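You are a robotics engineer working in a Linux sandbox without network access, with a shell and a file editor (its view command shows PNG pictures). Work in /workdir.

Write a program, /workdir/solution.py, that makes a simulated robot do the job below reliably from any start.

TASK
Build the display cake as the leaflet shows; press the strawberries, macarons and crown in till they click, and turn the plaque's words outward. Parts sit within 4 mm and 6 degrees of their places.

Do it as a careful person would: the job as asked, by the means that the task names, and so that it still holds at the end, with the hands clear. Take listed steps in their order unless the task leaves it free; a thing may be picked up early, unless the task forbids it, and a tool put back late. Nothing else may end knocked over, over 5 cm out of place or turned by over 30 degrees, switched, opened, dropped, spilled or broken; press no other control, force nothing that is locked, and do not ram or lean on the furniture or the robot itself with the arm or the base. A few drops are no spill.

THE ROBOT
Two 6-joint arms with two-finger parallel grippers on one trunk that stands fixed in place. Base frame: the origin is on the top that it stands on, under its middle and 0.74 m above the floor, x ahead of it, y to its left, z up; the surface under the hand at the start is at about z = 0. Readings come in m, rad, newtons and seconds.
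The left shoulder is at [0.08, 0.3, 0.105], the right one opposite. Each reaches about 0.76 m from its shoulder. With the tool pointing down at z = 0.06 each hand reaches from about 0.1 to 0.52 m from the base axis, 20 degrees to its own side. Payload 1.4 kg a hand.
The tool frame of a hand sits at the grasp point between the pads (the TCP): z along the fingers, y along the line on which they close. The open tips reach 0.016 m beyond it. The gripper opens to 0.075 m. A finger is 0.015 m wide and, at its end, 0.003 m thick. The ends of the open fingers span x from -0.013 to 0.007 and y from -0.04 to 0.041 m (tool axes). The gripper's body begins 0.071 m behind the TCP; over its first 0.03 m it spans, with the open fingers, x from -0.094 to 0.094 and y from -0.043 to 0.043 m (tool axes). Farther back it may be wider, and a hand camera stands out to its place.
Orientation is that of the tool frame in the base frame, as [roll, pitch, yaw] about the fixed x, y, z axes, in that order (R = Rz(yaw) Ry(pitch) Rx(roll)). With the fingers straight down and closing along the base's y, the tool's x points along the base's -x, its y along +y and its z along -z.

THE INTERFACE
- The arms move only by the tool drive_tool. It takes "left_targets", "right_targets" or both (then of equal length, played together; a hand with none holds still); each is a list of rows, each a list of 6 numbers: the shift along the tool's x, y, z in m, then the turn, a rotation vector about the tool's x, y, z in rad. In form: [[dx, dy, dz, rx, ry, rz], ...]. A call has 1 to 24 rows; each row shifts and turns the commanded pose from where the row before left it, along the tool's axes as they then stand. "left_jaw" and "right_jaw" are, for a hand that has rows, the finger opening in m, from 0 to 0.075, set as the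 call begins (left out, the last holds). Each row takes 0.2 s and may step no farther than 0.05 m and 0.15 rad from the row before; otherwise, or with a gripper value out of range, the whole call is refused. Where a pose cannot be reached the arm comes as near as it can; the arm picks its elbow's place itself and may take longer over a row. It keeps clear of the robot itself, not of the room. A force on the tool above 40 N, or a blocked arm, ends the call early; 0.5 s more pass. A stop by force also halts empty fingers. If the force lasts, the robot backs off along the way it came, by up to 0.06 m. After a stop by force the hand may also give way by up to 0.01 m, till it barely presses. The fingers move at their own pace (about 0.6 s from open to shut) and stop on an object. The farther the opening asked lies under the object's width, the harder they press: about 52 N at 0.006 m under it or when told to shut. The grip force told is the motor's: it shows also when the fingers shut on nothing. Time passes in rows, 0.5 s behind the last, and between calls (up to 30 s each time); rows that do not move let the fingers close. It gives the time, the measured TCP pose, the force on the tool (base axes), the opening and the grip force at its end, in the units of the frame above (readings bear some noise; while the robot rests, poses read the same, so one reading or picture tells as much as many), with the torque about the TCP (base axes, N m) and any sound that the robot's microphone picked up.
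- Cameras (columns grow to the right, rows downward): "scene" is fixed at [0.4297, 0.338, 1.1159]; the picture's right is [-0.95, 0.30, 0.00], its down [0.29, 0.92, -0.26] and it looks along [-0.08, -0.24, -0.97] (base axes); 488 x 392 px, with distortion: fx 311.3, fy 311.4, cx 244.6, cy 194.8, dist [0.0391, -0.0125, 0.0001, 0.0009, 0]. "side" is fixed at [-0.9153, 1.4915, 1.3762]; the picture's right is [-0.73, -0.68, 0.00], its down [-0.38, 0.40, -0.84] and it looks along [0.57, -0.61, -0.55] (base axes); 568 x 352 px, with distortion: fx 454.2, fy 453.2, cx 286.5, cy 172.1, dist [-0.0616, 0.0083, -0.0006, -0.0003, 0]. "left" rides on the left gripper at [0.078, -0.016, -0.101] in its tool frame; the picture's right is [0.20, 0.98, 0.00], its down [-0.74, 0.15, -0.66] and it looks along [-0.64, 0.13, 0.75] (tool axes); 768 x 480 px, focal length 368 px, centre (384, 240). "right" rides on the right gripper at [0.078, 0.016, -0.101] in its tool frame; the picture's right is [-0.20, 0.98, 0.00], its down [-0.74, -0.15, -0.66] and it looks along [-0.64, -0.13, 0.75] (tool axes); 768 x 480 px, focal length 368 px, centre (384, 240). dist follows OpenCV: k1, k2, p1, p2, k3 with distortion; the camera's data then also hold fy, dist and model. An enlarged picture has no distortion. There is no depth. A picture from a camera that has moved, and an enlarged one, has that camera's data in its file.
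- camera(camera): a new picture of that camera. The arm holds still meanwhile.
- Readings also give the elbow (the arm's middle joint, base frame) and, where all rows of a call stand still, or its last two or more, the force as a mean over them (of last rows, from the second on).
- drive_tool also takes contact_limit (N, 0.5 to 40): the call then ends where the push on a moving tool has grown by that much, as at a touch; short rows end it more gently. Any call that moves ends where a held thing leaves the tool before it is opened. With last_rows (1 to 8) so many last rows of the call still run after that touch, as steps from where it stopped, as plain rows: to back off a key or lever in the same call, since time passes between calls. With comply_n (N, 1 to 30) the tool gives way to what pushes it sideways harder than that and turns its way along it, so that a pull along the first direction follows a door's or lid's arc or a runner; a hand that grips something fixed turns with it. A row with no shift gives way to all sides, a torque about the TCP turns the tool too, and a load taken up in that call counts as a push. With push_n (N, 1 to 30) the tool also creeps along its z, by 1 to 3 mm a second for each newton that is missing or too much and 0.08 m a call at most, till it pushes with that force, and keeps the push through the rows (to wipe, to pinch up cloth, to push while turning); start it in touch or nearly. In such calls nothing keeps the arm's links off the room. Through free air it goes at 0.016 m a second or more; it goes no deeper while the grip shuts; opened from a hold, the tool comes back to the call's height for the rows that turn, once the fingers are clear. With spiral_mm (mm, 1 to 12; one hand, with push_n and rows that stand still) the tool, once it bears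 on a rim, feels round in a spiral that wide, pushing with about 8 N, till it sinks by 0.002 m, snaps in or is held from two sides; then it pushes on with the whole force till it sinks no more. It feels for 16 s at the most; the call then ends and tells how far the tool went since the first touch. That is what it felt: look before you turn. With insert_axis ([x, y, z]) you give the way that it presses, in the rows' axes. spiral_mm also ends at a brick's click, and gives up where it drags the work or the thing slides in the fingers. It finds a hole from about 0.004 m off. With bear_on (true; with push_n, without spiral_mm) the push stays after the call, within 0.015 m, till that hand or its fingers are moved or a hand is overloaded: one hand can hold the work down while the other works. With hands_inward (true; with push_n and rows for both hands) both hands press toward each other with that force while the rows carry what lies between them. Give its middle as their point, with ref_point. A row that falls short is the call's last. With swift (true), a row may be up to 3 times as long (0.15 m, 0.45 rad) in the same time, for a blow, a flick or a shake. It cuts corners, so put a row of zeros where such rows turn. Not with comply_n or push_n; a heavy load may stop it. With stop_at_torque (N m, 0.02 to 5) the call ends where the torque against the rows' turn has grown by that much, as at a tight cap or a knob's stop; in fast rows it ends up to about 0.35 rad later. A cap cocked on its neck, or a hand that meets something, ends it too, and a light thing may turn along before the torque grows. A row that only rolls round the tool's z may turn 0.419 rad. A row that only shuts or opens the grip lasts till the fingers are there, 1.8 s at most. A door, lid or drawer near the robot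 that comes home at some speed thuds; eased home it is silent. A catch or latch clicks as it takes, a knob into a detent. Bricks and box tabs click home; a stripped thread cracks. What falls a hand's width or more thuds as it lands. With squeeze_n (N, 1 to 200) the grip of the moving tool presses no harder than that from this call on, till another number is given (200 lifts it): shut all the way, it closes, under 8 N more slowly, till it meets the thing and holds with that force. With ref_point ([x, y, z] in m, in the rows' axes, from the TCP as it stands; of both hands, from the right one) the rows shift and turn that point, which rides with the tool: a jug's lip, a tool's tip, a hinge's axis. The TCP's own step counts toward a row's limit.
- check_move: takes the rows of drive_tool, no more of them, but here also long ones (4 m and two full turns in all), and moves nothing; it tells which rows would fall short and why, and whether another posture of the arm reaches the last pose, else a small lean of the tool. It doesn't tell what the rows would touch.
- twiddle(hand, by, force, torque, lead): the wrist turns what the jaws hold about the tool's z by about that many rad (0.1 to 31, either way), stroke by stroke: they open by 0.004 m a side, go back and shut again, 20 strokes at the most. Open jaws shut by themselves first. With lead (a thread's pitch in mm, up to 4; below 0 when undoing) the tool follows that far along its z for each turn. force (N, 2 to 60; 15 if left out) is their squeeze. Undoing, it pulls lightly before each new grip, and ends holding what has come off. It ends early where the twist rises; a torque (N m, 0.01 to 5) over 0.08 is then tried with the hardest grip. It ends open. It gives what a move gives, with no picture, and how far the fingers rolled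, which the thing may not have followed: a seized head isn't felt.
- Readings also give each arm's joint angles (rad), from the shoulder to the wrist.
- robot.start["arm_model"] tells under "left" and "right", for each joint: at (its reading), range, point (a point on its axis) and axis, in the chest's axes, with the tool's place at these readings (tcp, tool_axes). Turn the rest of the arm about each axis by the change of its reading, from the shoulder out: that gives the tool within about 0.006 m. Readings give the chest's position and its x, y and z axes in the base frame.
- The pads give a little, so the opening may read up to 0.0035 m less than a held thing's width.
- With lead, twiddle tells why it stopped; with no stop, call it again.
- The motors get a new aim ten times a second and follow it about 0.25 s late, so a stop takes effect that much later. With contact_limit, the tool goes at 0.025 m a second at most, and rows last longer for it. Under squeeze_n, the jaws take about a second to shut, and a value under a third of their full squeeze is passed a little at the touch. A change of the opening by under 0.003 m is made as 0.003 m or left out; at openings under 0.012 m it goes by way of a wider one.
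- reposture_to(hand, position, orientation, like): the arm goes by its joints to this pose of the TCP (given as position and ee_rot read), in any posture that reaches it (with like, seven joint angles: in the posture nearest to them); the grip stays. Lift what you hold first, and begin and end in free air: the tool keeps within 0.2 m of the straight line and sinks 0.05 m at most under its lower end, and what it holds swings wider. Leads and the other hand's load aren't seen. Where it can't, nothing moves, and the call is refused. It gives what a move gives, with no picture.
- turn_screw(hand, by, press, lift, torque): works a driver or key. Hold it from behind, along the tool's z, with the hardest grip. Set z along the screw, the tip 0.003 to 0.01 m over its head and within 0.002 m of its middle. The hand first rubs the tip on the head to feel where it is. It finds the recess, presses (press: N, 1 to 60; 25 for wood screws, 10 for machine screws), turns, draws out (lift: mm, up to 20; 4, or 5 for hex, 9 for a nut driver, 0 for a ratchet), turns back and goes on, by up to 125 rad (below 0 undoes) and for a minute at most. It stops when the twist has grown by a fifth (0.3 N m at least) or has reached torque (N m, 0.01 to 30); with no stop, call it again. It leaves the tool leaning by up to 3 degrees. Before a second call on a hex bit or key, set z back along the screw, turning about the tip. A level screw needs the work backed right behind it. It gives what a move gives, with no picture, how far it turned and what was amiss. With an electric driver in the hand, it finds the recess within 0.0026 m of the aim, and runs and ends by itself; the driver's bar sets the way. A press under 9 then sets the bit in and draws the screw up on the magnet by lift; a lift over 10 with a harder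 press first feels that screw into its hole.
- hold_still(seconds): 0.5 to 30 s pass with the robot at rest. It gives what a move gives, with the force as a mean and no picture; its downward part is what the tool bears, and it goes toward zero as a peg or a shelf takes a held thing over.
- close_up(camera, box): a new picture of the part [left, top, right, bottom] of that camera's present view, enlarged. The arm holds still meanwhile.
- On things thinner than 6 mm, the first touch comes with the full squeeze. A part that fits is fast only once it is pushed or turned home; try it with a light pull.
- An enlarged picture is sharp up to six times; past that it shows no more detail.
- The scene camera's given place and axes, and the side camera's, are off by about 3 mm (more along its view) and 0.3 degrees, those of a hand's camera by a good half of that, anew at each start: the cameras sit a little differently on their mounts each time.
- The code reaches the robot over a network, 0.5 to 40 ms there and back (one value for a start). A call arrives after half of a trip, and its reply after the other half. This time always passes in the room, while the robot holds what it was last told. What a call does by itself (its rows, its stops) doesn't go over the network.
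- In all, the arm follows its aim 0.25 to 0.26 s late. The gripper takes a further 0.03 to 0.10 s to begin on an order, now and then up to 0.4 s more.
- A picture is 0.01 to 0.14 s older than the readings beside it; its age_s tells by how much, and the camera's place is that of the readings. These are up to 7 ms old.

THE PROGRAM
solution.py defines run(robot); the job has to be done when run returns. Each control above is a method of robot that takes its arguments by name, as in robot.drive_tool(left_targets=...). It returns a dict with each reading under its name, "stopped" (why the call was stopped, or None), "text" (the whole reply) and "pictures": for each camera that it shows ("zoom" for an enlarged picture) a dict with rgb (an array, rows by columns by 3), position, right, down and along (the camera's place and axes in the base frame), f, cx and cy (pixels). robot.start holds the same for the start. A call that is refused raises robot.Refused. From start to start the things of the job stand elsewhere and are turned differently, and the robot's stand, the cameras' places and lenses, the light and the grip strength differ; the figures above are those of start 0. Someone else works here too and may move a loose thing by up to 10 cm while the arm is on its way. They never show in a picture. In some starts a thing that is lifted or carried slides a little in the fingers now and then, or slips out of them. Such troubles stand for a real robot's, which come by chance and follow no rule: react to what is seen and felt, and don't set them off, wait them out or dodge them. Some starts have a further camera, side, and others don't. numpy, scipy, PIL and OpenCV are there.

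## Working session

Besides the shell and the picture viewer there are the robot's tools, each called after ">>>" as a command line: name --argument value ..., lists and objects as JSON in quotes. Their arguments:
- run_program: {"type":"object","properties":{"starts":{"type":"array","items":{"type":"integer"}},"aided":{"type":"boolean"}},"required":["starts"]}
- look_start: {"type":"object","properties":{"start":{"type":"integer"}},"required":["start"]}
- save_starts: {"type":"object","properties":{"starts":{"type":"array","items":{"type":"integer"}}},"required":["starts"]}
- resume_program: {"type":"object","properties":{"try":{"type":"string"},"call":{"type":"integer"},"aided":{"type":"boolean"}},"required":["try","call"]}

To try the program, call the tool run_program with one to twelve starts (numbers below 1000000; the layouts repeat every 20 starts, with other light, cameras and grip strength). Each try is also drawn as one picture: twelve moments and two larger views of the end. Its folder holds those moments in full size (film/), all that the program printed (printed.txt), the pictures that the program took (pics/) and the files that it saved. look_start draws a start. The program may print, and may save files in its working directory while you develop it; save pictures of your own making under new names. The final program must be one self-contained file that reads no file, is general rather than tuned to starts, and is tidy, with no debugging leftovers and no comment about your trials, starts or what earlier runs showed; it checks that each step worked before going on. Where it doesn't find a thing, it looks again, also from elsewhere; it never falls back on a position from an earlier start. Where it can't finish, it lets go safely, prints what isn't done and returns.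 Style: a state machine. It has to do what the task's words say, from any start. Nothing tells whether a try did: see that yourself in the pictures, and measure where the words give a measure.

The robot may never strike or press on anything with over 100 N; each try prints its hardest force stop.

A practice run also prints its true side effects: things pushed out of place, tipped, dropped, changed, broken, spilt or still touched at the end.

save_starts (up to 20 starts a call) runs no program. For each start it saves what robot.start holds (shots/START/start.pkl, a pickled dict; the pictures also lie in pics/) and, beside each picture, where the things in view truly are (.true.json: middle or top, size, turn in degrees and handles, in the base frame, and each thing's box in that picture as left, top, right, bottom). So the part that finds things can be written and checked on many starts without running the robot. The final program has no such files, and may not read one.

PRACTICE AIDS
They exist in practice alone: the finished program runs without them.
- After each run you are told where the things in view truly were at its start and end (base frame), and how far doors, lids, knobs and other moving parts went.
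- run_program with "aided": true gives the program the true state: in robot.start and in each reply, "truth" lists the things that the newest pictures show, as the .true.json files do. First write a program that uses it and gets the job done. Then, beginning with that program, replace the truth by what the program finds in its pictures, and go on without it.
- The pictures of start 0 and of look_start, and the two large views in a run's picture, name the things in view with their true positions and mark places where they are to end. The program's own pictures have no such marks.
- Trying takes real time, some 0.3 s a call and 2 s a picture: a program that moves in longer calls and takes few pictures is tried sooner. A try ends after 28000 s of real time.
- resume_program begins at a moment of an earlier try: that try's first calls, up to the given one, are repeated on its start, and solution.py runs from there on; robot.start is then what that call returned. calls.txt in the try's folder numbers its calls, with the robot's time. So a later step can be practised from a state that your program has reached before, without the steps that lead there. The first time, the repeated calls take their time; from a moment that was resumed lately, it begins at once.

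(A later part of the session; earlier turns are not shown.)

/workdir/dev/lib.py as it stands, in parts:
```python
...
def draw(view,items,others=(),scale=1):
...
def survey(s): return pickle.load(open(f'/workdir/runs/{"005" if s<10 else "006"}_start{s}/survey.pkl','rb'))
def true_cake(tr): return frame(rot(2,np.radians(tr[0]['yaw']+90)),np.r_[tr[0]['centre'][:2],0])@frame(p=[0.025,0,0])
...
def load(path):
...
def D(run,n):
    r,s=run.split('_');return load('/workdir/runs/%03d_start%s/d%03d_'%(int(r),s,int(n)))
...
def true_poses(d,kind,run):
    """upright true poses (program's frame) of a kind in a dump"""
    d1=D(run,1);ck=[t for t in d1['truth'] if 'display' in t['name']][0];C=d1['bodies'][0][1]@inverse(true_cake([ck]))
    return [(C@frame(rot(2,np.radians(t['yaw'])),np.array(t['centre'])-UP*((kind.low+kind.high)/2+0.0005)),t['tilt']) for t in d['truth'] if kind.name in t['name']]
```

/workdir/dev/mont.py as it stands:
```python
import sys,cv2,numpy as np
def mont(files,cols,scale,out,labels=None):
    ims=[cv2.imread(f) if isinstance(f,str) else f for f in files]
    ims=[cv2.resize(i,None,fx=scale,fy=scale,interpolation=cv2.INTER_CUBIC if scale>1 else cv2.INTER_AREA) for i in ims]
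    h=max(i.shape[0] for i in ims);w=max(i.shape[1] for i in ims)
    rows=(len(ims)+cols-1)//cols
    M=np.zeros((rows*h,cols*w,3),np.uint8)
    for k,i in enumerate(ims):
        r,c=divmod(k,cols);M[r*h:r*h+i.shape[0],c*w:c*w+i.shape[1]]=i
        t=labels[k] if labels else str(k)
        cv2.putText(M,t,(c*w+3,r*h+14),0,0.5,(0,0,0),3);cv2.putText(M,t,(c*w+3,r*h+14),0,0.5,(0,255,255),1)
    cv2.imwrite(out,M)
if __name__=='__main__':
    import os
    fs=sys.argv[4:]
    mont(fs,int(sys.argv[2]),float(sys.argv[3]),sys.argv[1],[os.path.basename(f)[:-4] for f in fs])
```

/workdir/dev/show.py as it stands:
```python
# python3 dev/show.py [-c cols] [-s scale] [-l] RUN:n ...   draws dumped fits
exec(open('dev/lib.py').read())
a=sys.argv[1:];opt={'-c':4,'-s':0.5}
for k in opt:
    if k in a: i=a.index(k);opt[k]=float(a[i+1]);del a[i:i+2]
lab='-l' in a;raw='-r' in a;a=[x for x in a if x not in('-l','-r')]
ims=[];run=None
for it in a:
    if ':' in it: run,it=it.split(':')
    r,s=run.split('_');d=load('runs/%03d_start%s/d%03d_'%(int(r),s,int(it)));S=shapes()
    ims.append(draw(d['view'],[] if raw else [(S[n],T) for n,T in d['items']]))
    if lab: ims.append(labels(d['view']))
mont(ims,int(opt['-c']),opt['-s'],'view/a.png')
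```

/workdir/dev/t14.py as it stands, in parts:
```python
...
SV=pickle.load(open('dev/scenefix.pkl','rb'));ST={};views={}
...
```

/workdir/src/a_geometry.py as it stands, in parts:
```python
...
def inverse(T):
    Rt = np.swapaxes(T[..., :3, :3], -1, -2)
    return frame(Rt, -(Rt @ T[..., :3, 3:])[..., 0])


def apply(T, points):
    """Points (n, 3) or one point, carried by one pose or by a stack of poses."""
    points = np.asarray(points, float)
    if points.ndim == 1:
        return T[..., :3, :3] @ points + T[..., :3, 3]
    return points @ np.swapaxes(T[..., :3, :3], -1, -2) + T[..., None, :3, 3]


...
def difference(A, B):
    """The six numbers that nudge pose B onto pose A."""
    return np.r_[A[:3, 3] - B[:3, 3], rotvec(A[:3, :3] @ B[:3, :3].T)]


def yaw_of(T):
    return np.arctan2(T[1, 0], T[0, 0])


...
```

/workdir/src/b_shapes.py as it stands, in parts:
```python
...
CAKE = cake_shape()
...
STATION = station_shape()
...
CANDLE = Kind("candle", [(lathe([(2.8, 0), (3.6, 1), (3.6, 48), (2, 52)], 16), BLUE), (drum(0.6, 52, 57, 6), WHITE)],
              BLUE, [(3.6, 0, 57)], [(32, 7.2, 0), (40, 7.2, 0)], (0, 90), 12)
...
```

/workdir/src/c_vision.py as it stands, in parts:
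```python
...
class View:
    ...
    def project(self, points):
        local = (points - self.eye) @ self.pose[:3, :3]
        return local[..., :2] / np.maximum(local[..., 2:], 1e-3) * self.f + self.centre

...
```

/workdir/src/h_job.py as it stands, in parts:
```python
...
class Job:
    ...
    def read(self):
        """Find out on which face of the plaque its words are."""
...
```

View /workdir/view/a.png

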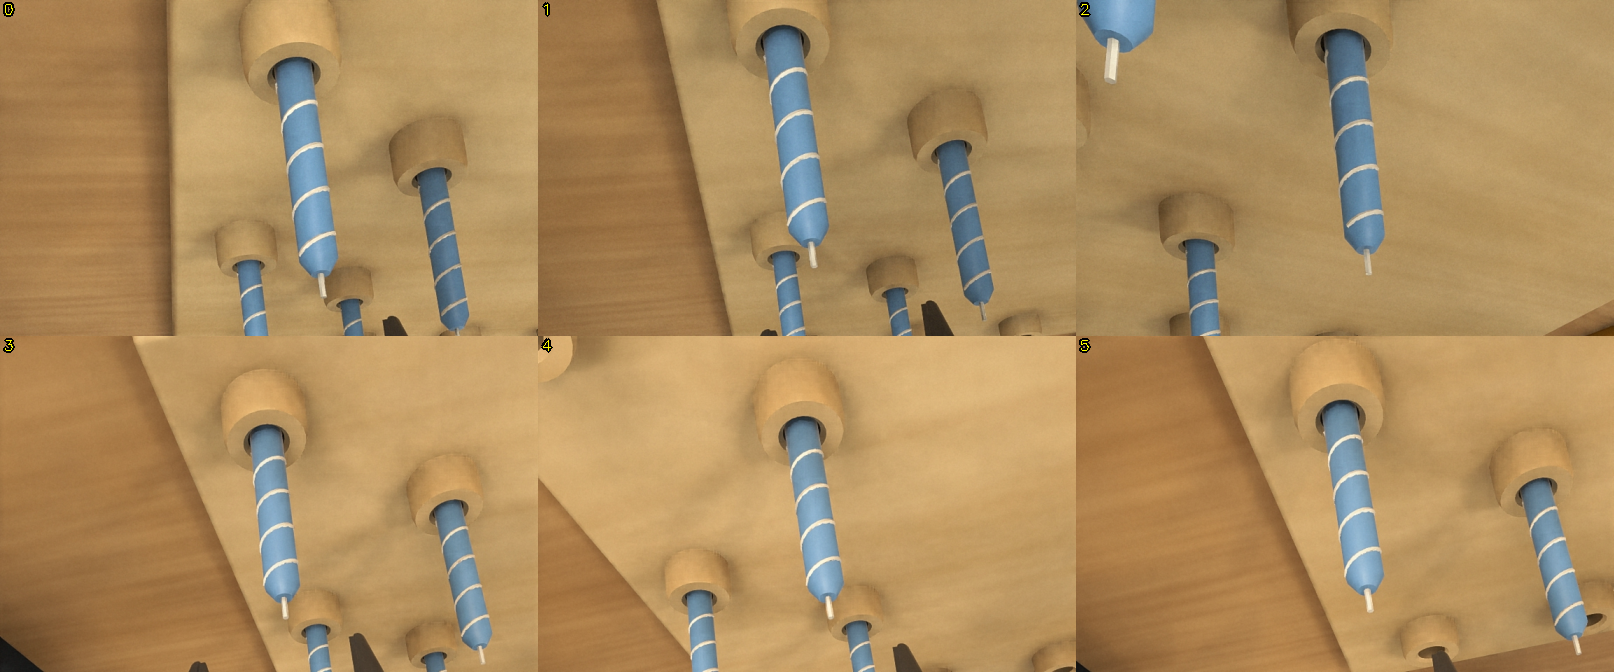

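```bash
cd /workdir && ls runs/013_start11 | grep candle | tr '\n' ' '; grep -n candle runs/013_start11/printed.txt | cut -c1-200 | head -60
```

```text
d042_look_candle.pkl d043_held_candle.pkl d045_held_candle.pkl d046_check_candle.pkl d047_check_candle.pkl d048_check_candle.pkl d049_check_candle.pkl d050_check_candle.pkl d051_check_candle.pkl d055_look_candle.pkl d056_held_candle.pkl d058_held_candle.pkl d059_held_candle.pkl d061_held_candle.pkl d062_check_candle.pkl d063_check_candle.pkl d064_check_candle.pkl d065_check_candle.pkl d066_check_candle.pkl d067_check_candle.pkl d071_look_candle.pkl d072_held_candle.pkl d074_held_candle.pkl d075_check_candle.pkl d076_check_candle.pkl d077_check_candle.pkl d078_check_candle.pkl d079_check_candle.pkl d080_check_candle.pkl d084_look_candle.pkl d085_held_candle.pkl d087_held_candle.pkl d088_check_candle.pkl d089_check_candle.pkl d090_check_candle.pkl d091_check_candle.pkl d092_check_candle.pkl d093_check_candle.pkl d097_look_candle.pkl d098_held_candle.pkl d099_offered_candle.pkl d100_check_candle.pkl d101_check_candle.pkl d102_check_candle.pkl d106_held_candle.pkl d107_offered_candle.pkl d108_check_candle.pkl d109_check_candle.pkl d110_check_candle.pkl d114_held_candle.pkl d115_offered_candle.pkl d116_check_candle.pkl d117_check_candle.pkl d118_check_candle.pkl d122_held_candle.pkl d123_look_candle.pkl d124_held_candle.pkl d125_offered_candle.pkl 74:[ 360] PICK right candle tilt 0 at [ 268. -396.   38.] merit -1.2 angle 30 w 7 tool tilt 30 cpu 2.6
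75:[ 367] d042_look_candle q0.89 sh0.56 moved [5.4 1.2 0.9] turned 1 TRUE err [7.8 1.2 0.4] tilt 1/0
77:[ 374] d043_held_candle w6.7 q0.74 sh0.84 moved [ 3.1  0.1 -7.8] angle 30->62 side -3.6 TRUE err [0.9 1.8 5.7] tilt 32/1
80:[ 378] d045_held_candle w6.7 q0.52 sh0.79 moved [ 1.   1.2 -0.1] angle 62->49 side -0.7 TRUE err [-2.2  0.4  3.8] tilt 12/31
83:[ 390] d046_check_candle False NONE q-0.30 sh0.52 [  1.  -1.   2. -16.  -8. -64.] nominal TRUE err [-20.5  16.7  25.5] tilt 0/90
84:[ 393] d047_check_candle False NONE q-0.27 sh0.35 [ -1.   1.  -0.  -8. -10. -28.] nominal TRUE err [-20.5  16.7  25.5] tilt 0/90
85:[ 396] d048_check_candle False NONE q-0.23 sh0.23 [-1.  0. -0. -5. -9. -4.] nominal TRUE err [-20.5  16.7  25.5] tilt 0/90
86:check: the candle isn't in its seat
87:[ 401] d049_check_candle False NONE q0.00 sh0.00 [0. 0. 0. 0. 0. 0.] nominal TRUE err [-20.5  16.8  25.5] tilt 0/90
88:[ 401] d050_check_candle False NONE q0.00 sh0.00 [0. 0. 0. 0. 0. 0.] nominal TRUE err [-20.5  16.8  25.5] tilt 0/90
89:[ 401] d051_check_candle False NONE q-0.36 sh0.34 [-0.  0.  0.  0.  3.  7.] nominal TRUE err [-20.5  16.8  25.5] tilt 0/90
90:[ 401] resurvey () {'candle': 1} cake [360.2   7.1] tilts ca0 ca0 ca0 pl0 st93 st105 st108 st96 ma2 ma2 ma38 ma90
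92:[ 401] PICK right candle tilt 0 at [ 302. -345.   38.] merit -1.2 angle 30 w 7 tool tilt 30 cpu 2.4
93:[ 409] d055_look_candle q0.88 sh0.65 moved [4.8 1.8 1.2] turned 0 TRUE err [6.7 1.9 0.7] tilt 0/0
95:[ 415] d056_held_candle w6.7 q0.73 sh0.79 moved [ 3.6  0.6 -8. ] angle 30->61 side -1.9 TRUE err [-0.4  1.2  6.8] tilt 31/1
98:[ 418] d058_held_candle w6.7 q0.53 sh0.78 moved [1.  0.7 0.1] angle 61->43 side -0.2 TRUE err [-3.1 -0.6  2.9] tilt 19/33
99:[ 418] d059_held_candle w6.7 q0.49 sh0.83 moved [ 0.4  0.1 -0.6] angle 43->42 side -0.2 TRUE err [-3.6 -1.1  2.9] tilt 19/33
102:[ 421] d061_held_candle w6.7 q0.60 sh0.86 moved [ 0.7 -0.1  0.9] angle 42->43 side -0.2 TRUE err [-2.6  0.2  3.7] tilt 0/14
105:[ 432] d062_check_candle False NONE q-0.24 sh0.45 [  0.  -0.   0.   9.  11. -43.] nominal TRUE err [-9.5 12.8 25.5] tilt 0/90
106:[ 435] d063_check_candle False NONE q-0.31 sh0.30 [ 0. -0.  0. -4.  1. -8.] nominal TRUE err [-9.5 12.8 25.5] tilt 0/90
107:[ 438] d064_check_candle False NONE q-0.39 sh0.29 [ 1. -0.  0.  4. 11. 10.] nominal TRUE err [-9.5 12.8 25.5] tilt 0/90
108:check: the candle isn't in its seat
109:[ 442] d065_check_candle False NONE q0.00 sh0.00 [0. 0. 0. 0. 0. 0.] nominal TRUE err [-9.5 12.8 25.5] tilt 0/90
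110:[ 442] d066_check_candle False NONE q0.00 sh0.00 [0. 0. 0. 0. 0. 0.] nominal TRUE err [-9.5 12.8 25.5] tilt 0/90
111:[ 442] d067_check_candle False NONE q-0.35 sh0.38 [-0.  0. -0.  0.  2.  1.] nominal TRUE err [-9.5 12.8 25.5] tilt 0/90
112:[ 442] resurvey () {'candle': 1} cake [360.2   7.1] tilts ca0 ca0 pl0 st93 st105 st108 st96 ma2 ma2 ma38 ma90 ca91
114:[ 442] PICK right candle tilt 0 at [ 362. -385.   38.] merit -1.2 angle 30 w 7 tool tilt 30 cpu 3.6
115:[ 451] d071_look_candle q0.93 sh0.44 moved [5.5 1.9 0.5] turned 2 TRUE err [7.2 1.4 0. ] tilt 2/0
117:[ 457] d072_held_candle w7.0 q0.78 sh0.89 moved [ 3.4  0.9 -9.2] angle 30->52 side -1.4 TRUE err [-1.4  1.8  6.1] tilt 20/0
120:[ 461] d074_held_candle w7.0 q0.42 sh0.80 moved [ 0.8  0.5 -0.7] angle 52->50 side -0.4 TRUE err [-2.9 -1.2  4. ] tilt 2/20
123:[ 470] d075_check_candle False NONE q-0.22 sh0.46 [  0.   0.   0.  -4.  -3. -14.] nominal TRUE err [-9.5 13.8 25.5] tilt 0/90
124:[ 472] d076_check_candle False NONE q-0.27 sh0.40 [ -0.   1.   1. -19.  -8.  29.] nominal TRUE err [-9.5 13.8 25.5] tilt 0/90
125:[ 475] d077_check_candle False NONE q-0.24 sh0.19 [-0.  0. -0.  1. -5.  8.] nominal TRUE err [-9.5 13.8 25.5] tilt 0/90
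126:check: the candle isn't in its seat
127:[ 480] d078_check_candle False NONE q0.00 sh0.00 [0. 0. 0. 0. 0. 0.] nominal TRUE err [-9.5 13.8 25.5] tilt 0/90
128:[ 480] d079_check_candle False NONE q0.00 sh0.00 [0. 0. 0. 0. 0. 0.] nominal TRUE err [-9.5 13.8 25.5] tilt 0/90
129:[ 480] d080_check_candle False NONE q-0.34 sh0.28 [ 0.  0.  0. -2.  2. 18.] nominal TRUE err [-9.5 13.8 25.5] tilt 0/90
130:[ 480] resurvey () {'candle': 1} cake [360.2   7.1] tilts ca0 pl0 st93 st105 st108 st96 ma2 ma2 ma38 ma90 ca91 ca92
132:[ 480] PICK right candle tilt 0 at [ 397. -334.   38.] merit -1.2 angle 30 w 7 tool tilt 30 cpu 3.9
133:[ 489] d084_look_candle q0.88 sh0.44 moved [5.  2.6 0.5] turned 0 TRUE err [7.3 2.3 0. ] tilt 0/0
135:[ 495] d085_held_candle w5.9 q0.76 sh0.67 moved [ 7.7  0.4 -2.2] angle 30->45 side -1.2 TRUE err [3.  1.9 1.7] tilt 16/2
138:[ 499] d087_held_candle w5.9 q0.74 sh0.69 moved [-0.5  0.3 -3.3] angle 45->62 side -2.7 TRUE err [0.8 2.2 4.5] tilt 17/14
142:[ 511] d088_check_candle False NONE q-0.15 sh0.52 [-0.  0.  0. -7. -5. 29.] nominal TRUE err [-10.5  13.8  25.5] tilt 0/90
143:[ 514] d089_check_candle False NONE q-0.49 sh0.31 [  0.  -2.  -0.  22.   1. -89.] nominal TRUE err [-10.5  13.8  25.5] tilt 0/90
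144:[ 518] d090_check_candle False NONE q-0.25 sh0.13 [ 0. -1.  0.  4.  4.  9.] nominal TRUE err [-10.5  13.8  25.5] tilt 0/90
145:check: the candle isn't in its seat
146:[ 523] d091_check_candle False NONE q0.00 sh0.00 [0. 0. 0. 0. 0. 0.] nominal TRUE err [-10.5  13.8  25.5] tilt 0/90
147:[ 523] d092_check_candle False NONE q0.00 sh0.00 [0. 0. 0. 0. 0. 0.] nominal TRUE err [-10.5  13.8  25.5] tilt 0/90
148:[ 523] d093_check_candle False NONE q-0.35 sh0.29 [ 0. -0. -0.  3. -2. 20.] nominal TRUE err [-10.5  13.8  25.5] tilt 0/90
149:[ 523] resurvey () {'candle': 1} cake [360.2   7.1] tilts pl0 st93 st105 st108 st96 ma2 ma2 ma38 ma90 ca91 ca92 ca90
151:[ 523] PICK right candle tilt 91 at [ 303. -145.   13.] merit -14.1 angle 110 w 7 tool tilt 20 cpu 3.8
152:[ 535] d097_look_candle q0.60 sh0.45 moved [-2.3  3.2  1.4] turned 4 TRUE err [-2.7  7.5  2.2] tilt 89/72
154:[ 541] d098_held_candle w6.7 q0.51 sh0.51 moved [ 3.3  0.9 -0.5] angle 110->127 side 1.0 TRUE err [-1.5  4.1 -0.9] tilt 105/72
156:[ 552] d099_offered_candle w6.7 q0.52 sh0.67 moved [-0.5  1.5 -0.3] angle 40->39 side -0.0 TRUE err [-1.2  4.9  2.9] tilt 66/113
157:hand_over: the left fingers missed the candle
158:[ 575] d100_check_candle False NONE q0.00 sh0.00 [0. 0. 0. 0. 0. 0.] nominal TRUE err [-10.5  13.8  25.5] tilt 0/90
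159:[ 575] d101_check_candle False NONE q0.00 sh0.00 [0. 0. 0. 0. 0. 0.] nominal TRUE err [-10.5  13.8  25.5] tilt 0/90
160:[ 575] d102_check_candle False NONE q-0.35 sh0.27 [-0. -0. -0.  2. -0. 21.] nominal TRUE err [-10.5  13.8  25.5] tilt 0/90
161:[ 575] resurvey () {'candle': 1} cake [360.2   7.1] tilts pl0 st93 st105 st108 st96 ma2 ma2 ma38 ma90 ca92 ca90
162:[ 575] d106_held_candle w6.7 q0.58 sh0.60 moved [ 1.8 -2.5 -3.4] angle 127->128 side 0.2 TRUE err [ 3.1 -0.1  1.9] tilt 61/118
```

```bash
cd /workdir && python3 dev/show.py -c 3 -s 0.7 13_0:75 77 13_11:43 45 97 98 99 107 125
```

```text
(no output)
```

View /workdir/view/a.png

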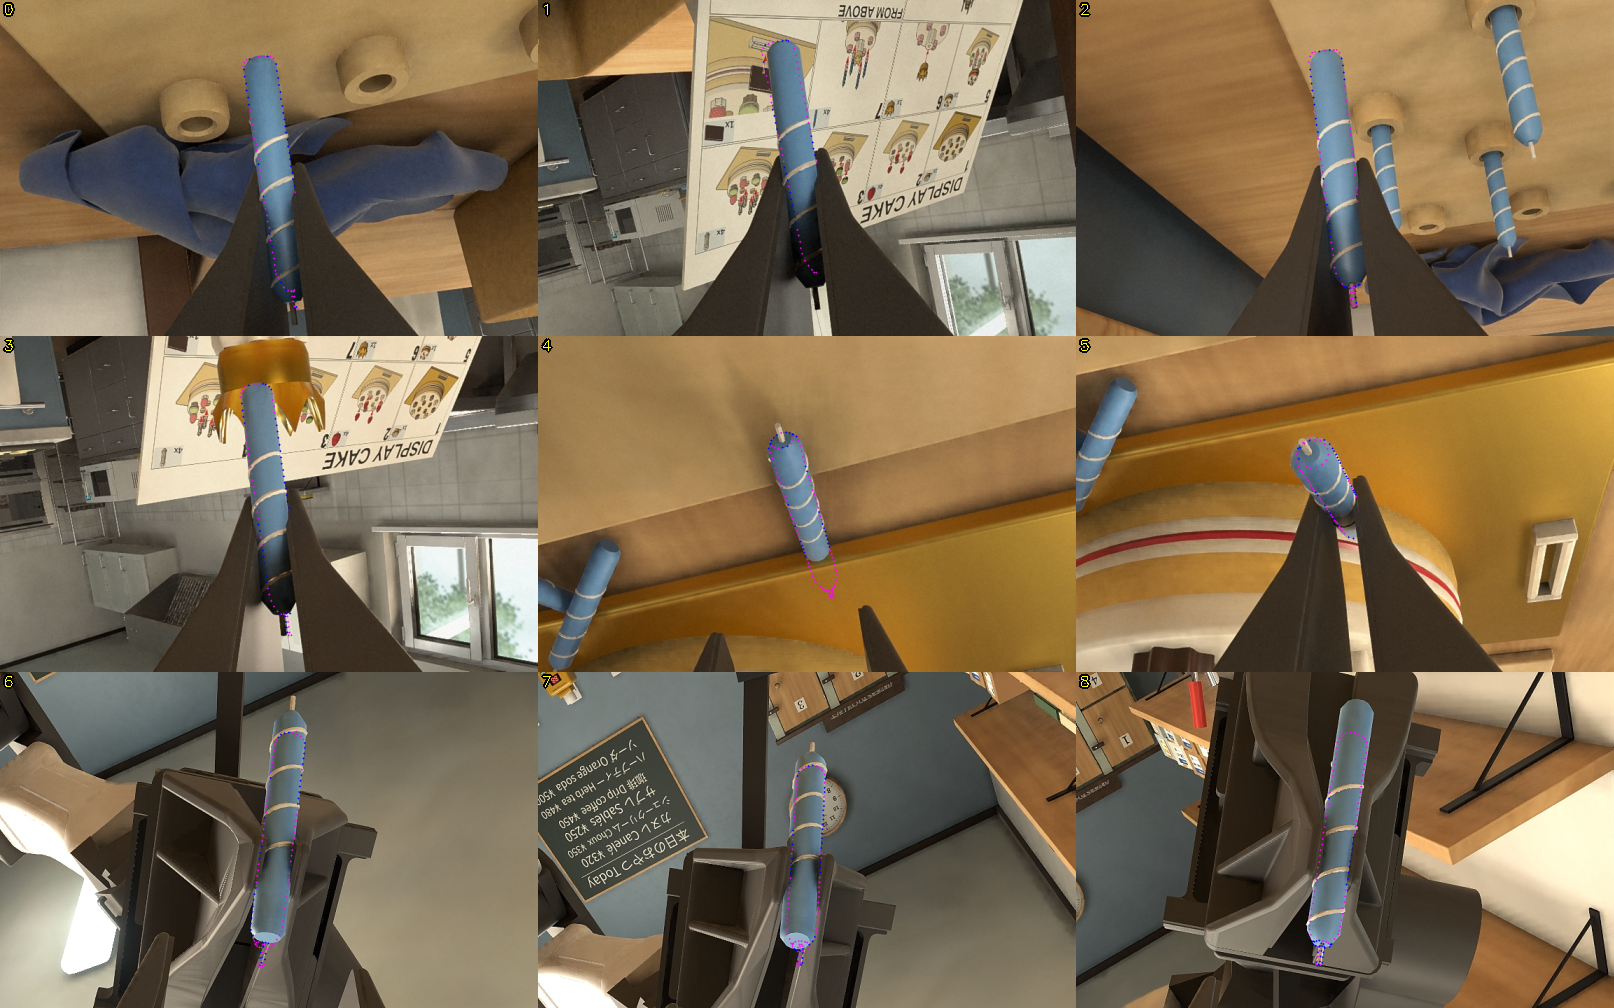

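```bash
cd /workdir && cat > dev/t36.py <<'E'
exec(open('dev/lib.py').read())
ims=[]
for run,n in (('13_11',99),('13_11',125),('13_0',52),('13_11',43)):
    d=D(run,n);v=d['view'];c=v.project(apply(d['pose'],CANDLE.shape.centre));x=int(c[0])
    im=v.rgb[:,max(x-90,0):x+90,::-1].astype('u1');ims.append(cv2.resize(im,None,fx=2.2,fy=2.2,interpolation=cv2.INTER_CUBIC))
    print(v.f,[t for t in d['truth'] if 'candle' in t['name']][:1])
mont(ims,4,1,'view/a.png')
E
python3 dev/t36.py
```

```text
1092.0 [{'name': 'model candle', 'centre': [0.388, -0.117, 0.01], 'size': [0.008, 0.008, 0.057], 'yaw': 100.0, 'tilt': 76, 'foot_top_z': [-0.001, 0.022]}]
1056.1 [{'name': 'model candle', 'centre': [0.388, -0.117, 0.01], 'size': [0.008, 0.008, 0.057], 'yaw': 100.0, 'tilt': 76, 'foot_top_z': [-0.001, 0.022]}]
919.0 [{'name': 'model candle', 'centre': [0.362, -0.322, 0.039], 'size': [0.008, 0.008, 0.057], 'yaw': -94.0, 'tilt': 0, 'foot_top_z': [0.01, 0.067]}]
822.8 [{'name': 'model candle', 'centre': [0.399, -0.334, 0.039], 'size': [0.008, 0.008, 0.057], 'yaw': -84.0, 'tilt': 0, 'foot_top_z': [0.01, 0.067]}]
```

View /workdir/view/a.png

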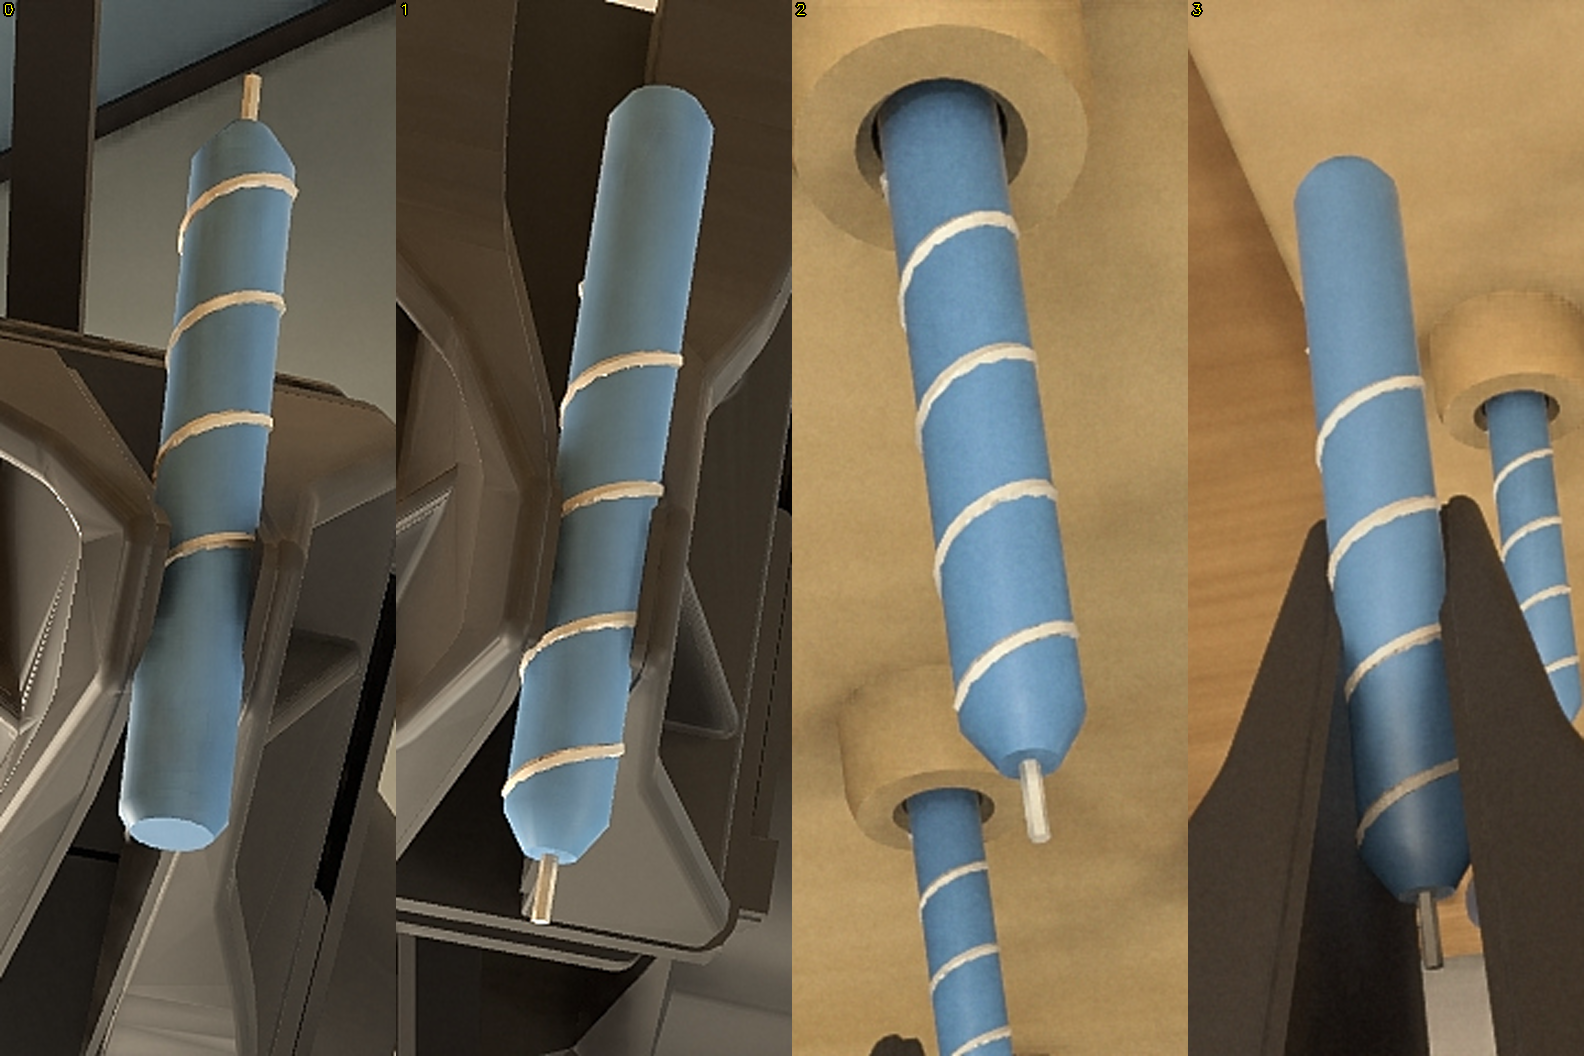

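```bash
cd /workdir && cat dev/t24.py; cat dev/t30.py; cat > dev/t37.py <<'E'
exec(open('dev/lib.py').read())
S=pickle.load(open('dev/stations.pkl','rb'))
for s in range(20):
    pics,tr=survey(s)
    c=np.array([t['centre'] for t in tr if 'candle' in t['name']])
    if len(c): print(s,(1000*apply(inverse(S[s]),c))[:,:2].round().tolist(),[t['tilt'] for t in tr if 'candle' in t['name']])
for run in ('13_0','13_11','13_15','13_6'):
    d=D(run,1);print(run,(1000*difference(d['station'],S[int(run[3:])])).round(1))
    for n in (1,2,3):
        for P,t in true_poses(D(run,n),CANDLE,run): print('  ',n,(1000*apply(inverse(d['station']),P[:3,3])).round(1))
E
python3 dev/t37.py
```

```text
import sys;a=sys.argv[1:];sys.argv.append('x')
exec(open('dev/t14.py').read())
ims=[];W={}
for s in (map(int,a) if a else ST):
    pics,tr=survey(s);w=World();w.station=ST[s];w.cake=SV[s][2];t=time.time()
    park=[arm_spheres(h,np.array([1.9*SIDE[h],-0.3,1.7,0.9,0,0]),0.075) for h in HANDS]
    for k in 'LRC':
        v=views[s][k];v.white=v.white*0.95
        for c,r in park: v.cover(c,r+0.008)
        for h in HANDS: v.cover(arm_base(h)+np.array([[0,0,0],[0,0,-0.06]]),[0.055]*2)
    w.find_in_racks([views[s][k] for k in 'LR'])
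    if w.missing(CANDLE)+w.missing(PLAQUE): print('rack miss',w.missing(CANDLE),w.missing(PLAQUE))
    for kind in (TIER,STRAWBERRY,MACARON,CANDLE,PLAQUE,CROWN,PILLAR):
        for k in ('RCL' if kind in(TIER,CANDLE,PILLAR) else 'LCR'): w.find_parts(views[s][k],kind)
    msg=[];E=[]
    for T in tr[1:]:
        P=[p for p in w.parts if p.kind.name in T['name']]
        if not P: msg.append('NONE '+T['name']);continue
        p=min(P,key=lambda p:np.linalg.norm(p.middle-T['centre']));e=(p.middle-T['centre'])*1000;tilt=np.degrees(angle_between(p.pose[:3,2],UP))
        dt=min(abs(tilt-T['tilt']),abs(180-tilt-T['tilt']) if p.kind.reversible else 999);E.append(np.abs(np.r_[e,dt]))
        if np.linalg.norm(e)>6 or dt>15: msg.append(f"{p.kind.name} {e.round()} tilt {tilt:.0f}/{T['tilt']}")
    print(s,'%.1fs'%(time.time()-t),len(w.parts),np.median(E,0).round(1),'; '.join(msg))
    W[s]=(w.station,w.cake,[(p.kind.name,p.pose) for p in w.parts])
    if a:
        for k in 'LR': ims.append(draw(views[s][k],[(p.kind.shape,p.pose) for p in w.parts],scale=1.3))
if a: mont(ims,3,1,'view/a.png')
else: pickle.dump(W,open('dev/worlds.pkl','wb'))
# benchmark of the recogniser on dumps: python3 dev/t30.py RUN_DIR... [-k kind]
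exec(open('dev/lib.py').read())
def tiltd(T): return np.degrees(angle_between(T[:3,2],UP))
def cases(run):
    c0=None
    for f in sorted(glob.glob(run+'/d*.pkl')):
        tag=f.split('_')[-2]
        if c0 is None:
            d=load(f);ck=[t for t in d['truth'] if 'display' in t['name']][0];c0=apply(d['bodies'][0][1],[-0.025,0,0.039])-ck['centre']
        if tag not in('look','held','offered'): continue
        d=load(f);k=d['kind'];tool=d['extra'].get('tool',np.eye(4));best=(9,None)
        L=[t for t in d['truth'] if k.name in t['name']]
        for P in (d['pose'],d['extra']['prior']):
            for t in L:
                e=np.linalg.norm(apply(tool@P,k.shape.centre)-c0-t['centre']);a=abs(tiltd(tool@P)-t['tilt'])
                if k.reversible: a=min(a,abs(180-tiltd(tool@P)-t['tilt']))
                m=max(e/0.005,a/5)
                if m<best[0]: best=(m,P)
        if best[0]<1: yield f.split('/')[-1][:-4],tag,d,best[1]
def world_of(d):
    w=World();w.station=d['station'];w.cake=d['bodies'][0][1];return w
def run_case(tag,d,prior):
    k=d['kind'];v=d['view']
    if tag=='look':
        w=world_of(d);c=apply(d['extra']['prior'],k.shape.centre)
        bodies=[b for b in d['bodies'] if not(b[0] is k.shape and np.linalg.norm(apply(b[1],k.shape.centre)-c)<0.002)]
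        return recognise(v,k,[prior]+w.resting_near(v,k,v.project(apply(prior,k.shape.centre))),w.ground(),bodies,resting(k),True,prior)
    tool=d['extra']['tool'];bodies=[(s,inverse(tool)@T) for s,T in d['bodies']]
    if tag=='held': return held_sighting(v,k,prior,bodies)
    return recognise(v,k,[prior],[],bodies+hand_bodies(inverse(tool)@d['extra']['holder'],d['extra']['width']),(0.004,)*3+(0.06,)*3,False,prior)
if __name__=='__main__':
    rng=np.random.default_rng(0);args=sys.argv[1:];kind=''
    if '-k' in args: kind=args.pop(args.index('-k')+1);args.remove('-k')
    t0=time.time();n=0;bad=0;SH={}
    for run in args:
        for name,tag,d,ref in cases(run):
            k=d['kind']
            if kind not in k.name: continue
            out=[];flag=False
            for trial in range(3):
                c=apply(ref,k.shape.centre)
                x=np.zeros(6) if not trial else rng.uniform(-1,1,6)*({'held':[.004,0,.004,0,.3,0],'offered':[.004]*3+[.08]*3,'look':[.005,.005,0,.1,.1,.2]}[tag])
                prior=frame(turn(x[3:]),c+x[:3]-turn(x[3:])@c)@ref
                s=run_case(tag,d,prior);n+=1
                e=np.linalg.norm(apply(s.pose,k.shape.centre)-c)*1000;a=np.degrees(turned(k,s.pose,ref))
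                if k.reversible: a=min(a,180-a)
                ok=e<3 and a<6;flag|=(not ok) or not s;bad+=(not ok) or not s
                if ok: SH.setdefault((k.name,tag),[]).append((s.share,s.quality))
                out.append('%s e%.1f a%.0f sh%.2f q%.2f'%('' if s else 'NONE',e,a,s.share,s.quality))
            if flag: print(name,' | '.join(out))
    print(n,'bad',bad,'%.2fs each'%((time.time()-t0)/n))
    for k,v in SH.items(): print(k,len(v),'share',np.percentile(np.array(v)[:,0],[0,20,50]).round(2),'q',np.percentile(np.array(v)[:,1],[0,20,50]).round(2))
0 [[-5.0, -349.0], [-140.0, -395.0]] [0, 0]
1 [[-5.0, -349.0], [-45.0, -395.0], [-100.0, -348.0], [-140.0, -396.0]] [0, 0, 0, 0]
2 [[-5.0, -348.0], [-45.0, -395.0], [-100.0, -349.0], [-140.0, -395.0]] [0, 0, 0, 0]
3 [[-5.0, -349.0], [-45.0, -396.0], [-100.0, -349.0], [-140.0, -396.0]] [0, 0, 0, 0]
4 [[-5.0, -348.0], [-45.0, -396.0]] [0, 0]
5 [[-5.0, -348.0], [-45.0, -395.0], [-100.0, -349.0], [-140.0, -395.0]] [0, 0, 0, 0]
6 [[-5.0, -349.0], [-45.0, -395.0], [-100.0, -349.0], [-140.0, -395.0]] [0, 0, 0, 0]
7 [[-5.0, -348.0], [-45.0, -395.0], [-100.0, -348.0], [-140.0, -396.0]] [0, 0, 0, 0]
8 [[-5.0, -349.0], [-45.0, -395.0], [-100.0, -349.0], [-140.0, -395.0]] [0, 0, 0, 0]
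9 [[-5.0, -348.0], [-46.0, -395.0], [-100.0, -349.0], [-140.0, -396.0]] [0, 0, 0, 0]
10 [[-5.0, -349.0], [-45.0, -395.0], [-100.0, -349.0], [-140.0, -395.0]] [0, 0, 0, 0]
11 [[-5.0, -348.0], [-45.0, -395.0], [-100.0, -349.0], [-140.0, -396.0]] [0, 0, 0, 0]
12 [[-5.0, -349.0], [-45.0, -395.0], [-100.0, -348.0], [-140.0, -396.0]] [0, 0, 0, 0]
13 [[-45.0, -395.0], [-100.0, -348.0], [-140.0, -396.0]] [0, 0, 0]Traceback (most recent call last):
  File "/workdir/dev/t37.py", line 6, in <module>
    if len(c): print(s,(1000*apply(inverse(S[s]),c))[:,:2].round().tolist(),[t['tilt'] for t in tr if 'candle' in t['name']])
                                           ~^^^
KeyError: 14
```

```bash
cd /workdir && cat dev/t14.py; cat > dev/t37.py <<'E'
exec(open('dev/lib.py').read())
S=pickle.load(open('dev/stations.pkl','rb'));print(list(S))
for run in ('13_0','13_11','13_15','13_6','12_0'):
    d=D(run,1);ck=[t for t in d['truth'] if 'display' in t['name']][0]
    print(run,(1000*difference(d['station'],S[int(run[3:])])).round(1),'cake',(1000*difference(d['bodies'][0][1],true_cake([ck]))).round(1))
E
python3 dev/t37.py; python3 dev/show.py -c 3 -s 1 13_0:1 2 3
```

```text
__name__='x'
exec(open('dev/t13.py').read())
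SV=pickle.load(open('dev/scenefix.pkl','rb'));ST={};views={}
for s,(fix,white,C,pts) in SV.items():
    pics,tr=survey(s);pl=[t for t in tr if 'plaque' in t['name']][0]
    M=np.array([[-105,340],[-140,-395.5],[-100,-348.5],[-45,-395.5],[-5,-348.5]])/1000
    P=frame(rot(2,np.radians(pl['yaw']+90)),np.r_[pts[0,:2],0])@frame(p=[0.105,-0.34,0])
    m=np.array([M[np.argmin(np.linalg.norm(M-p,axis=1))] for p in apply(inverse(P),pts)[:,:2]])
    r=least_squares(lambda x:(m@rot(2,x[2])[:2,:2].T+x[:2]-pts[:,:2]).ravel(),[P[0,3],P[1,3],yaw_of(P)])
    ST[s]=frame(rot(2,r.x[2]),[r.x[0],r.x[1],0])
    views[s]={k:View(p,fix@camera_pose(p),white) for k,p in pics.items()}
pickle.dump(ST,open('dev/stations.pkl','wb'))
def avg(x0,x1,y0,y1,sc,z,keys=('scene','B','L','R','C')):
    L=[]
    for s in ST:
        im=None
        for k in keys:
            o,m=orthov(views[s][k],ST[s],x0,x1,y0,y1,sc,z)
            if im is None: im=o
            im[m]=o[m]
        L.append(im/views[s]['C'].white*225)
    im=np.clip(np.median(L,0),0,255)[...,::-1].astype('u1').copy()
    for x in np.arange(np.ceil(x0*20)/20,x1,0.05):
        cv2.putText(im,str(round(x*1000)),(0,int((x1-x)*sc)+4),0,0.4,(255,0,0))
        for y in np.arange(np.ceil(y0*20)/20,y1,0.05):
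            cv2.drawMarker(im,(int(round((y1-y)*sc)),int(round((x1-x)*sc))),(255,0,0),0,5)
            cv2.putText(im,str(round(y*1000)),(int((y1-y)*sc)-12,10),0,0.4,(255,0,0))
    return im
if len(sys.argv)==1: cv2.imwrite('view/a.png',avg(-0.26,0.42,-0.62,0.62,1500,0.01))
[0, 1, 2, 3, 4, 5, 6, 7, 8, 9, 10, 11, 12, 13, 15, 16, 17, 18, 19]
13_0 [  2.5 -14.5  -0.    0.    0.    1.6] cake [ 2.8 -9.5  0.   0.   0.   1.3]
13_11 [-3.3  0.1 -0.   0.   0.   3. ] cake [-3.7  0.4  0.   0.   0.  12.3]
13_15 [ -8.1  -0.4   0.    0.    0.  -45.4] cake [-3.3  1.4 -0.   0.   0.  -3.4]
13_6 [ -79.1   99.2    0.     0.     0.  -371.9] cake [ 6.1 -3.9 -0.   0.   0.  -6.5]
12_0 [  2.5 -14.4  -0.    0.    0.    1.6] cake [ 3.  -9.3  0.   0.   0.   1.6]
```

View /workdir/view/a.png

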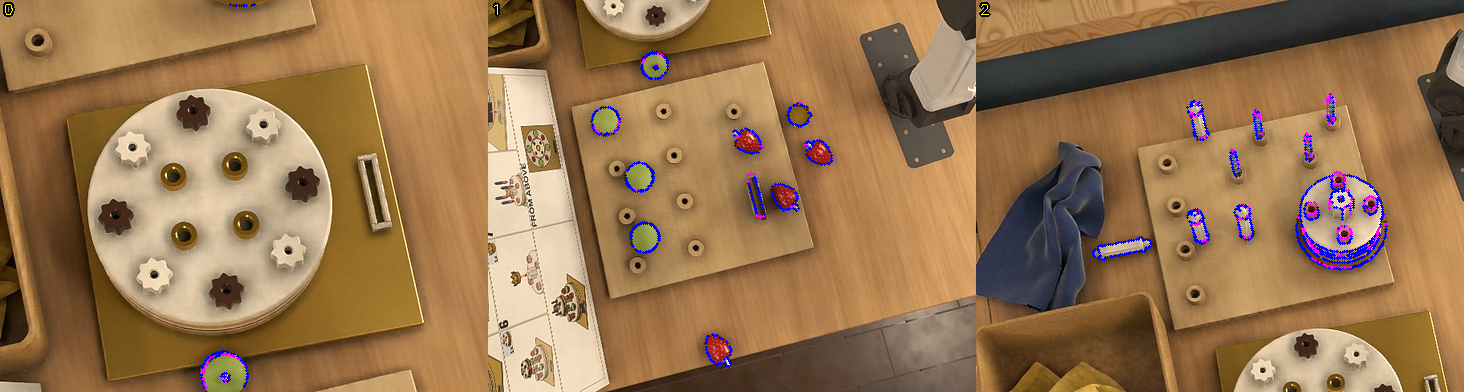

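```bash
cd /workdir && cat > dev/t37.py <<'E'
exec(open('dev/lib.py').read())
S=pickle.load(open('dev/stations.pkl','rb'));ims=[]
for s in S:
    pics,tr=survey(s);C=true_cake(tr)
    print(s,(1000*S[s][:2,3]).round(),np.degrees(yaw_of(S[s])).round(),'cake in st',(1000*(inverse(S[s])@C)[:2,3]).round(),np.degrees(yaw_of(inverse(S[s])@C)).round(),'cam',np.round(pics['scene']['position'],2),pics['scene']['rgb'].shape,round(pics['scene']['f']))
    if s in(1,3,6,9,12,15): ims.append(cv2.resize(pics['scene']['rgb'][...,::-1],(520,400)))
mont(ims,3,1,'view/a.png')
E
python3 dev/t37.py
```

```text
0 [392.  25.] -4.0 cake in st [-33.  -3.] -3.0 cam [0.43 0.34 1.12] (392, 488, 3) 311
1 [333.  25.] 4.0 cake in st [-5.  3.] 0.0 cam [-0.02  0.21  1.14] (392, 488, 3) 371
2 [360.  99.] 0.0 cake in st [-33.   0.] 8.0 cam [-0.07  0.48  1.43] (392, 488, 3) 523
3 [393. -15.] 7.0 cake in st [-0. -1.] 0.0 cam [ 0.2  -0.28  1.47] (392, 488, 3) 422
4 [351. 120.] 5.0 cake in st [-0. -0.] -0.0 cam [ 0.25 -0.04  1.16] (392, 488, 3) 321
5 [376.  13.] -4.0 cake in st [-4. 18.] -1.0 cam [0.07 0.23 1.13] (392, 488, 3) 369
6 [ 398. -112.] 7.0 cake in st [-9.  9.] 3.0 cam [ 0.05 -0.33  1.11] (392, 488, 3) 370
7 [393.  -8.] 5.0 cake in st [0. 0.] 1.0 cam [ 0.61 -0.43  1.41] (392, 488, 3) 523
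8 [ 353. -110.] -6.0 cake in st [-0. -1.] 0.0 cam [ 0.35 -0.2   1.52] (392, 488, 3) 520
9 [348.  -5.] -3.0 cake in st [-16. -15.] -0.0 cam [-0.4  -0.6   0.71] (392, 488, 3) 523
10 [361.  52.] -1.0 cake in st [-0. -1.] -0.0 cam [-0.13  0.28  1.45] (392, 488, 3) 518
11 [366.  13.] 6.0 cake in st [-3. -6.] -0.0 cam [ 0.28 -0.44  1.45] (392, 488, 3) 461
12 [403. -40.] -5.0 cake in st [-0. -0.] -0.0 cam [ 0.39 -0.22  1.55] (392, 488, 3) 420
13 [ 390. -105.] 6.0 cake in st [-47.   1.] 3.0 cam [ 0.48 -0.37  1.09] (392, 488, 3) 377
15 [362.  12.] -3.0 cake in st [-17. -11.] -3.0 cam [0.2  0.2  1.16] (392, 488, 3) 360
16 [381.  21.] 4.0 cake in st [-28.  11.] 2.0 cam [ 0.23 -0.41  1.4 ] (392, 488, 3) 438
17 [357. -90.] -5.0 cake in st [-34.  -1.] 3.0 cam [ 0.12 -0.61  1.43] (392, 488, 3) 516
18 [390.  -9.] 6.0 cake in st [-0. -0.] 0.0 cam [ 0.57 -0.41  1.47] (392, 488, 3) 427
19 [382. -62.] -2.0 cake in st [-107.   19.] 2.0 cam [ 0.39 -0.39  1.11] (392, 488, 3) 376
```

View /workdir/view/a.png

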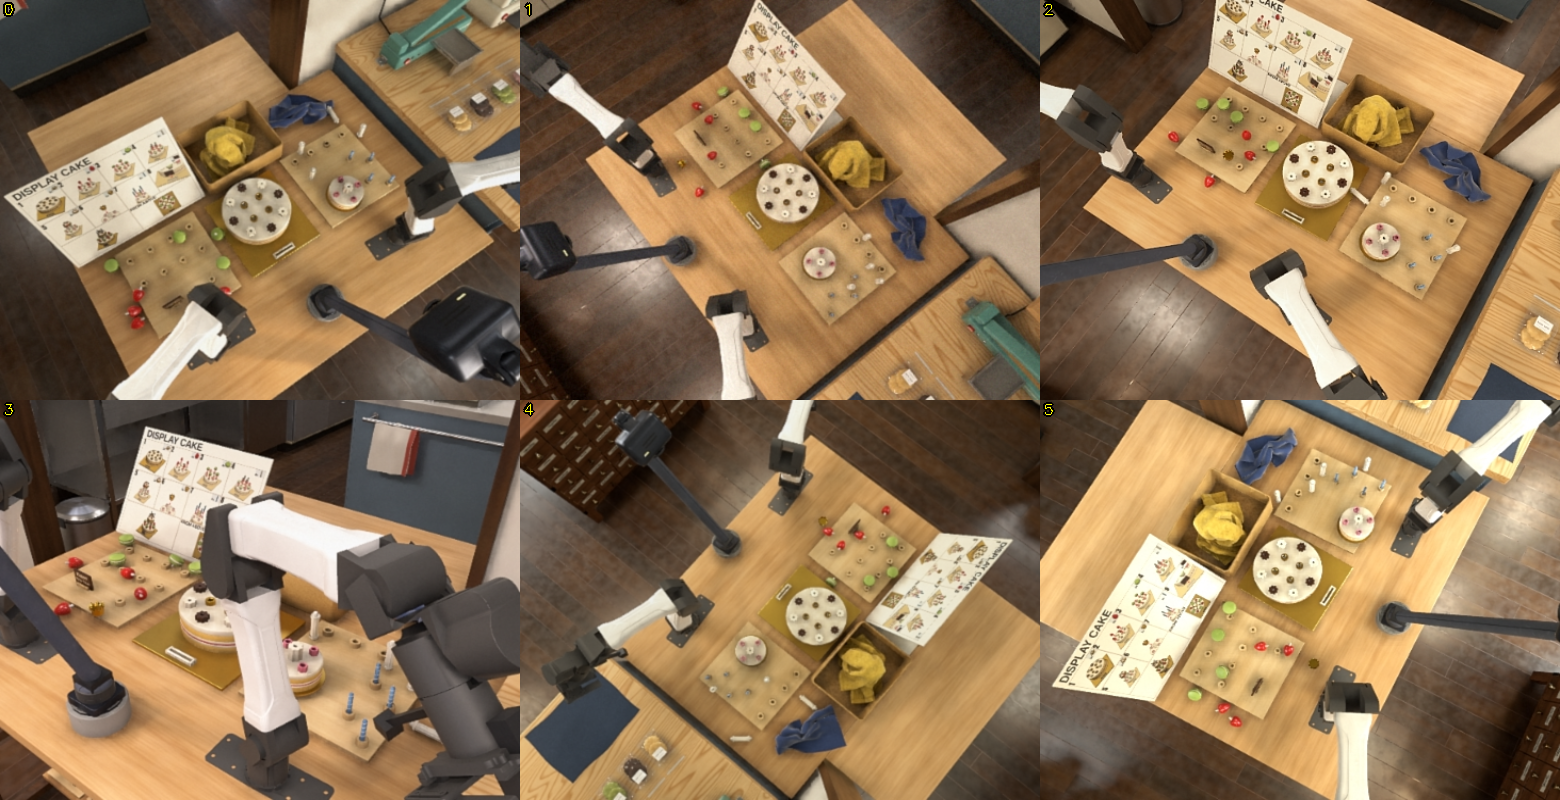

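```bash
cd /workdir && ls shots | head -30 | tr '\n' ' '; cat > dev/t38.py <<'E'
import sys;a=sys.argv[1:];sys.argv.append('x')
exec(open('dev/t14.py').read())
ims=[]
for s in (1,6,12):
    for k in 'BLR':
        v=views[s][k];ims.append(draw(v,[(STATION,ST[s])],[(CAKE,SV[s][2])],1.1))
mont(ims,3,1,'view/a.png')
E
python3 dev/t38.py
```

```text
0 1 10 11 12 13 14 15 16 17 18 19 2 3 4 5 6 7 8 9 
```

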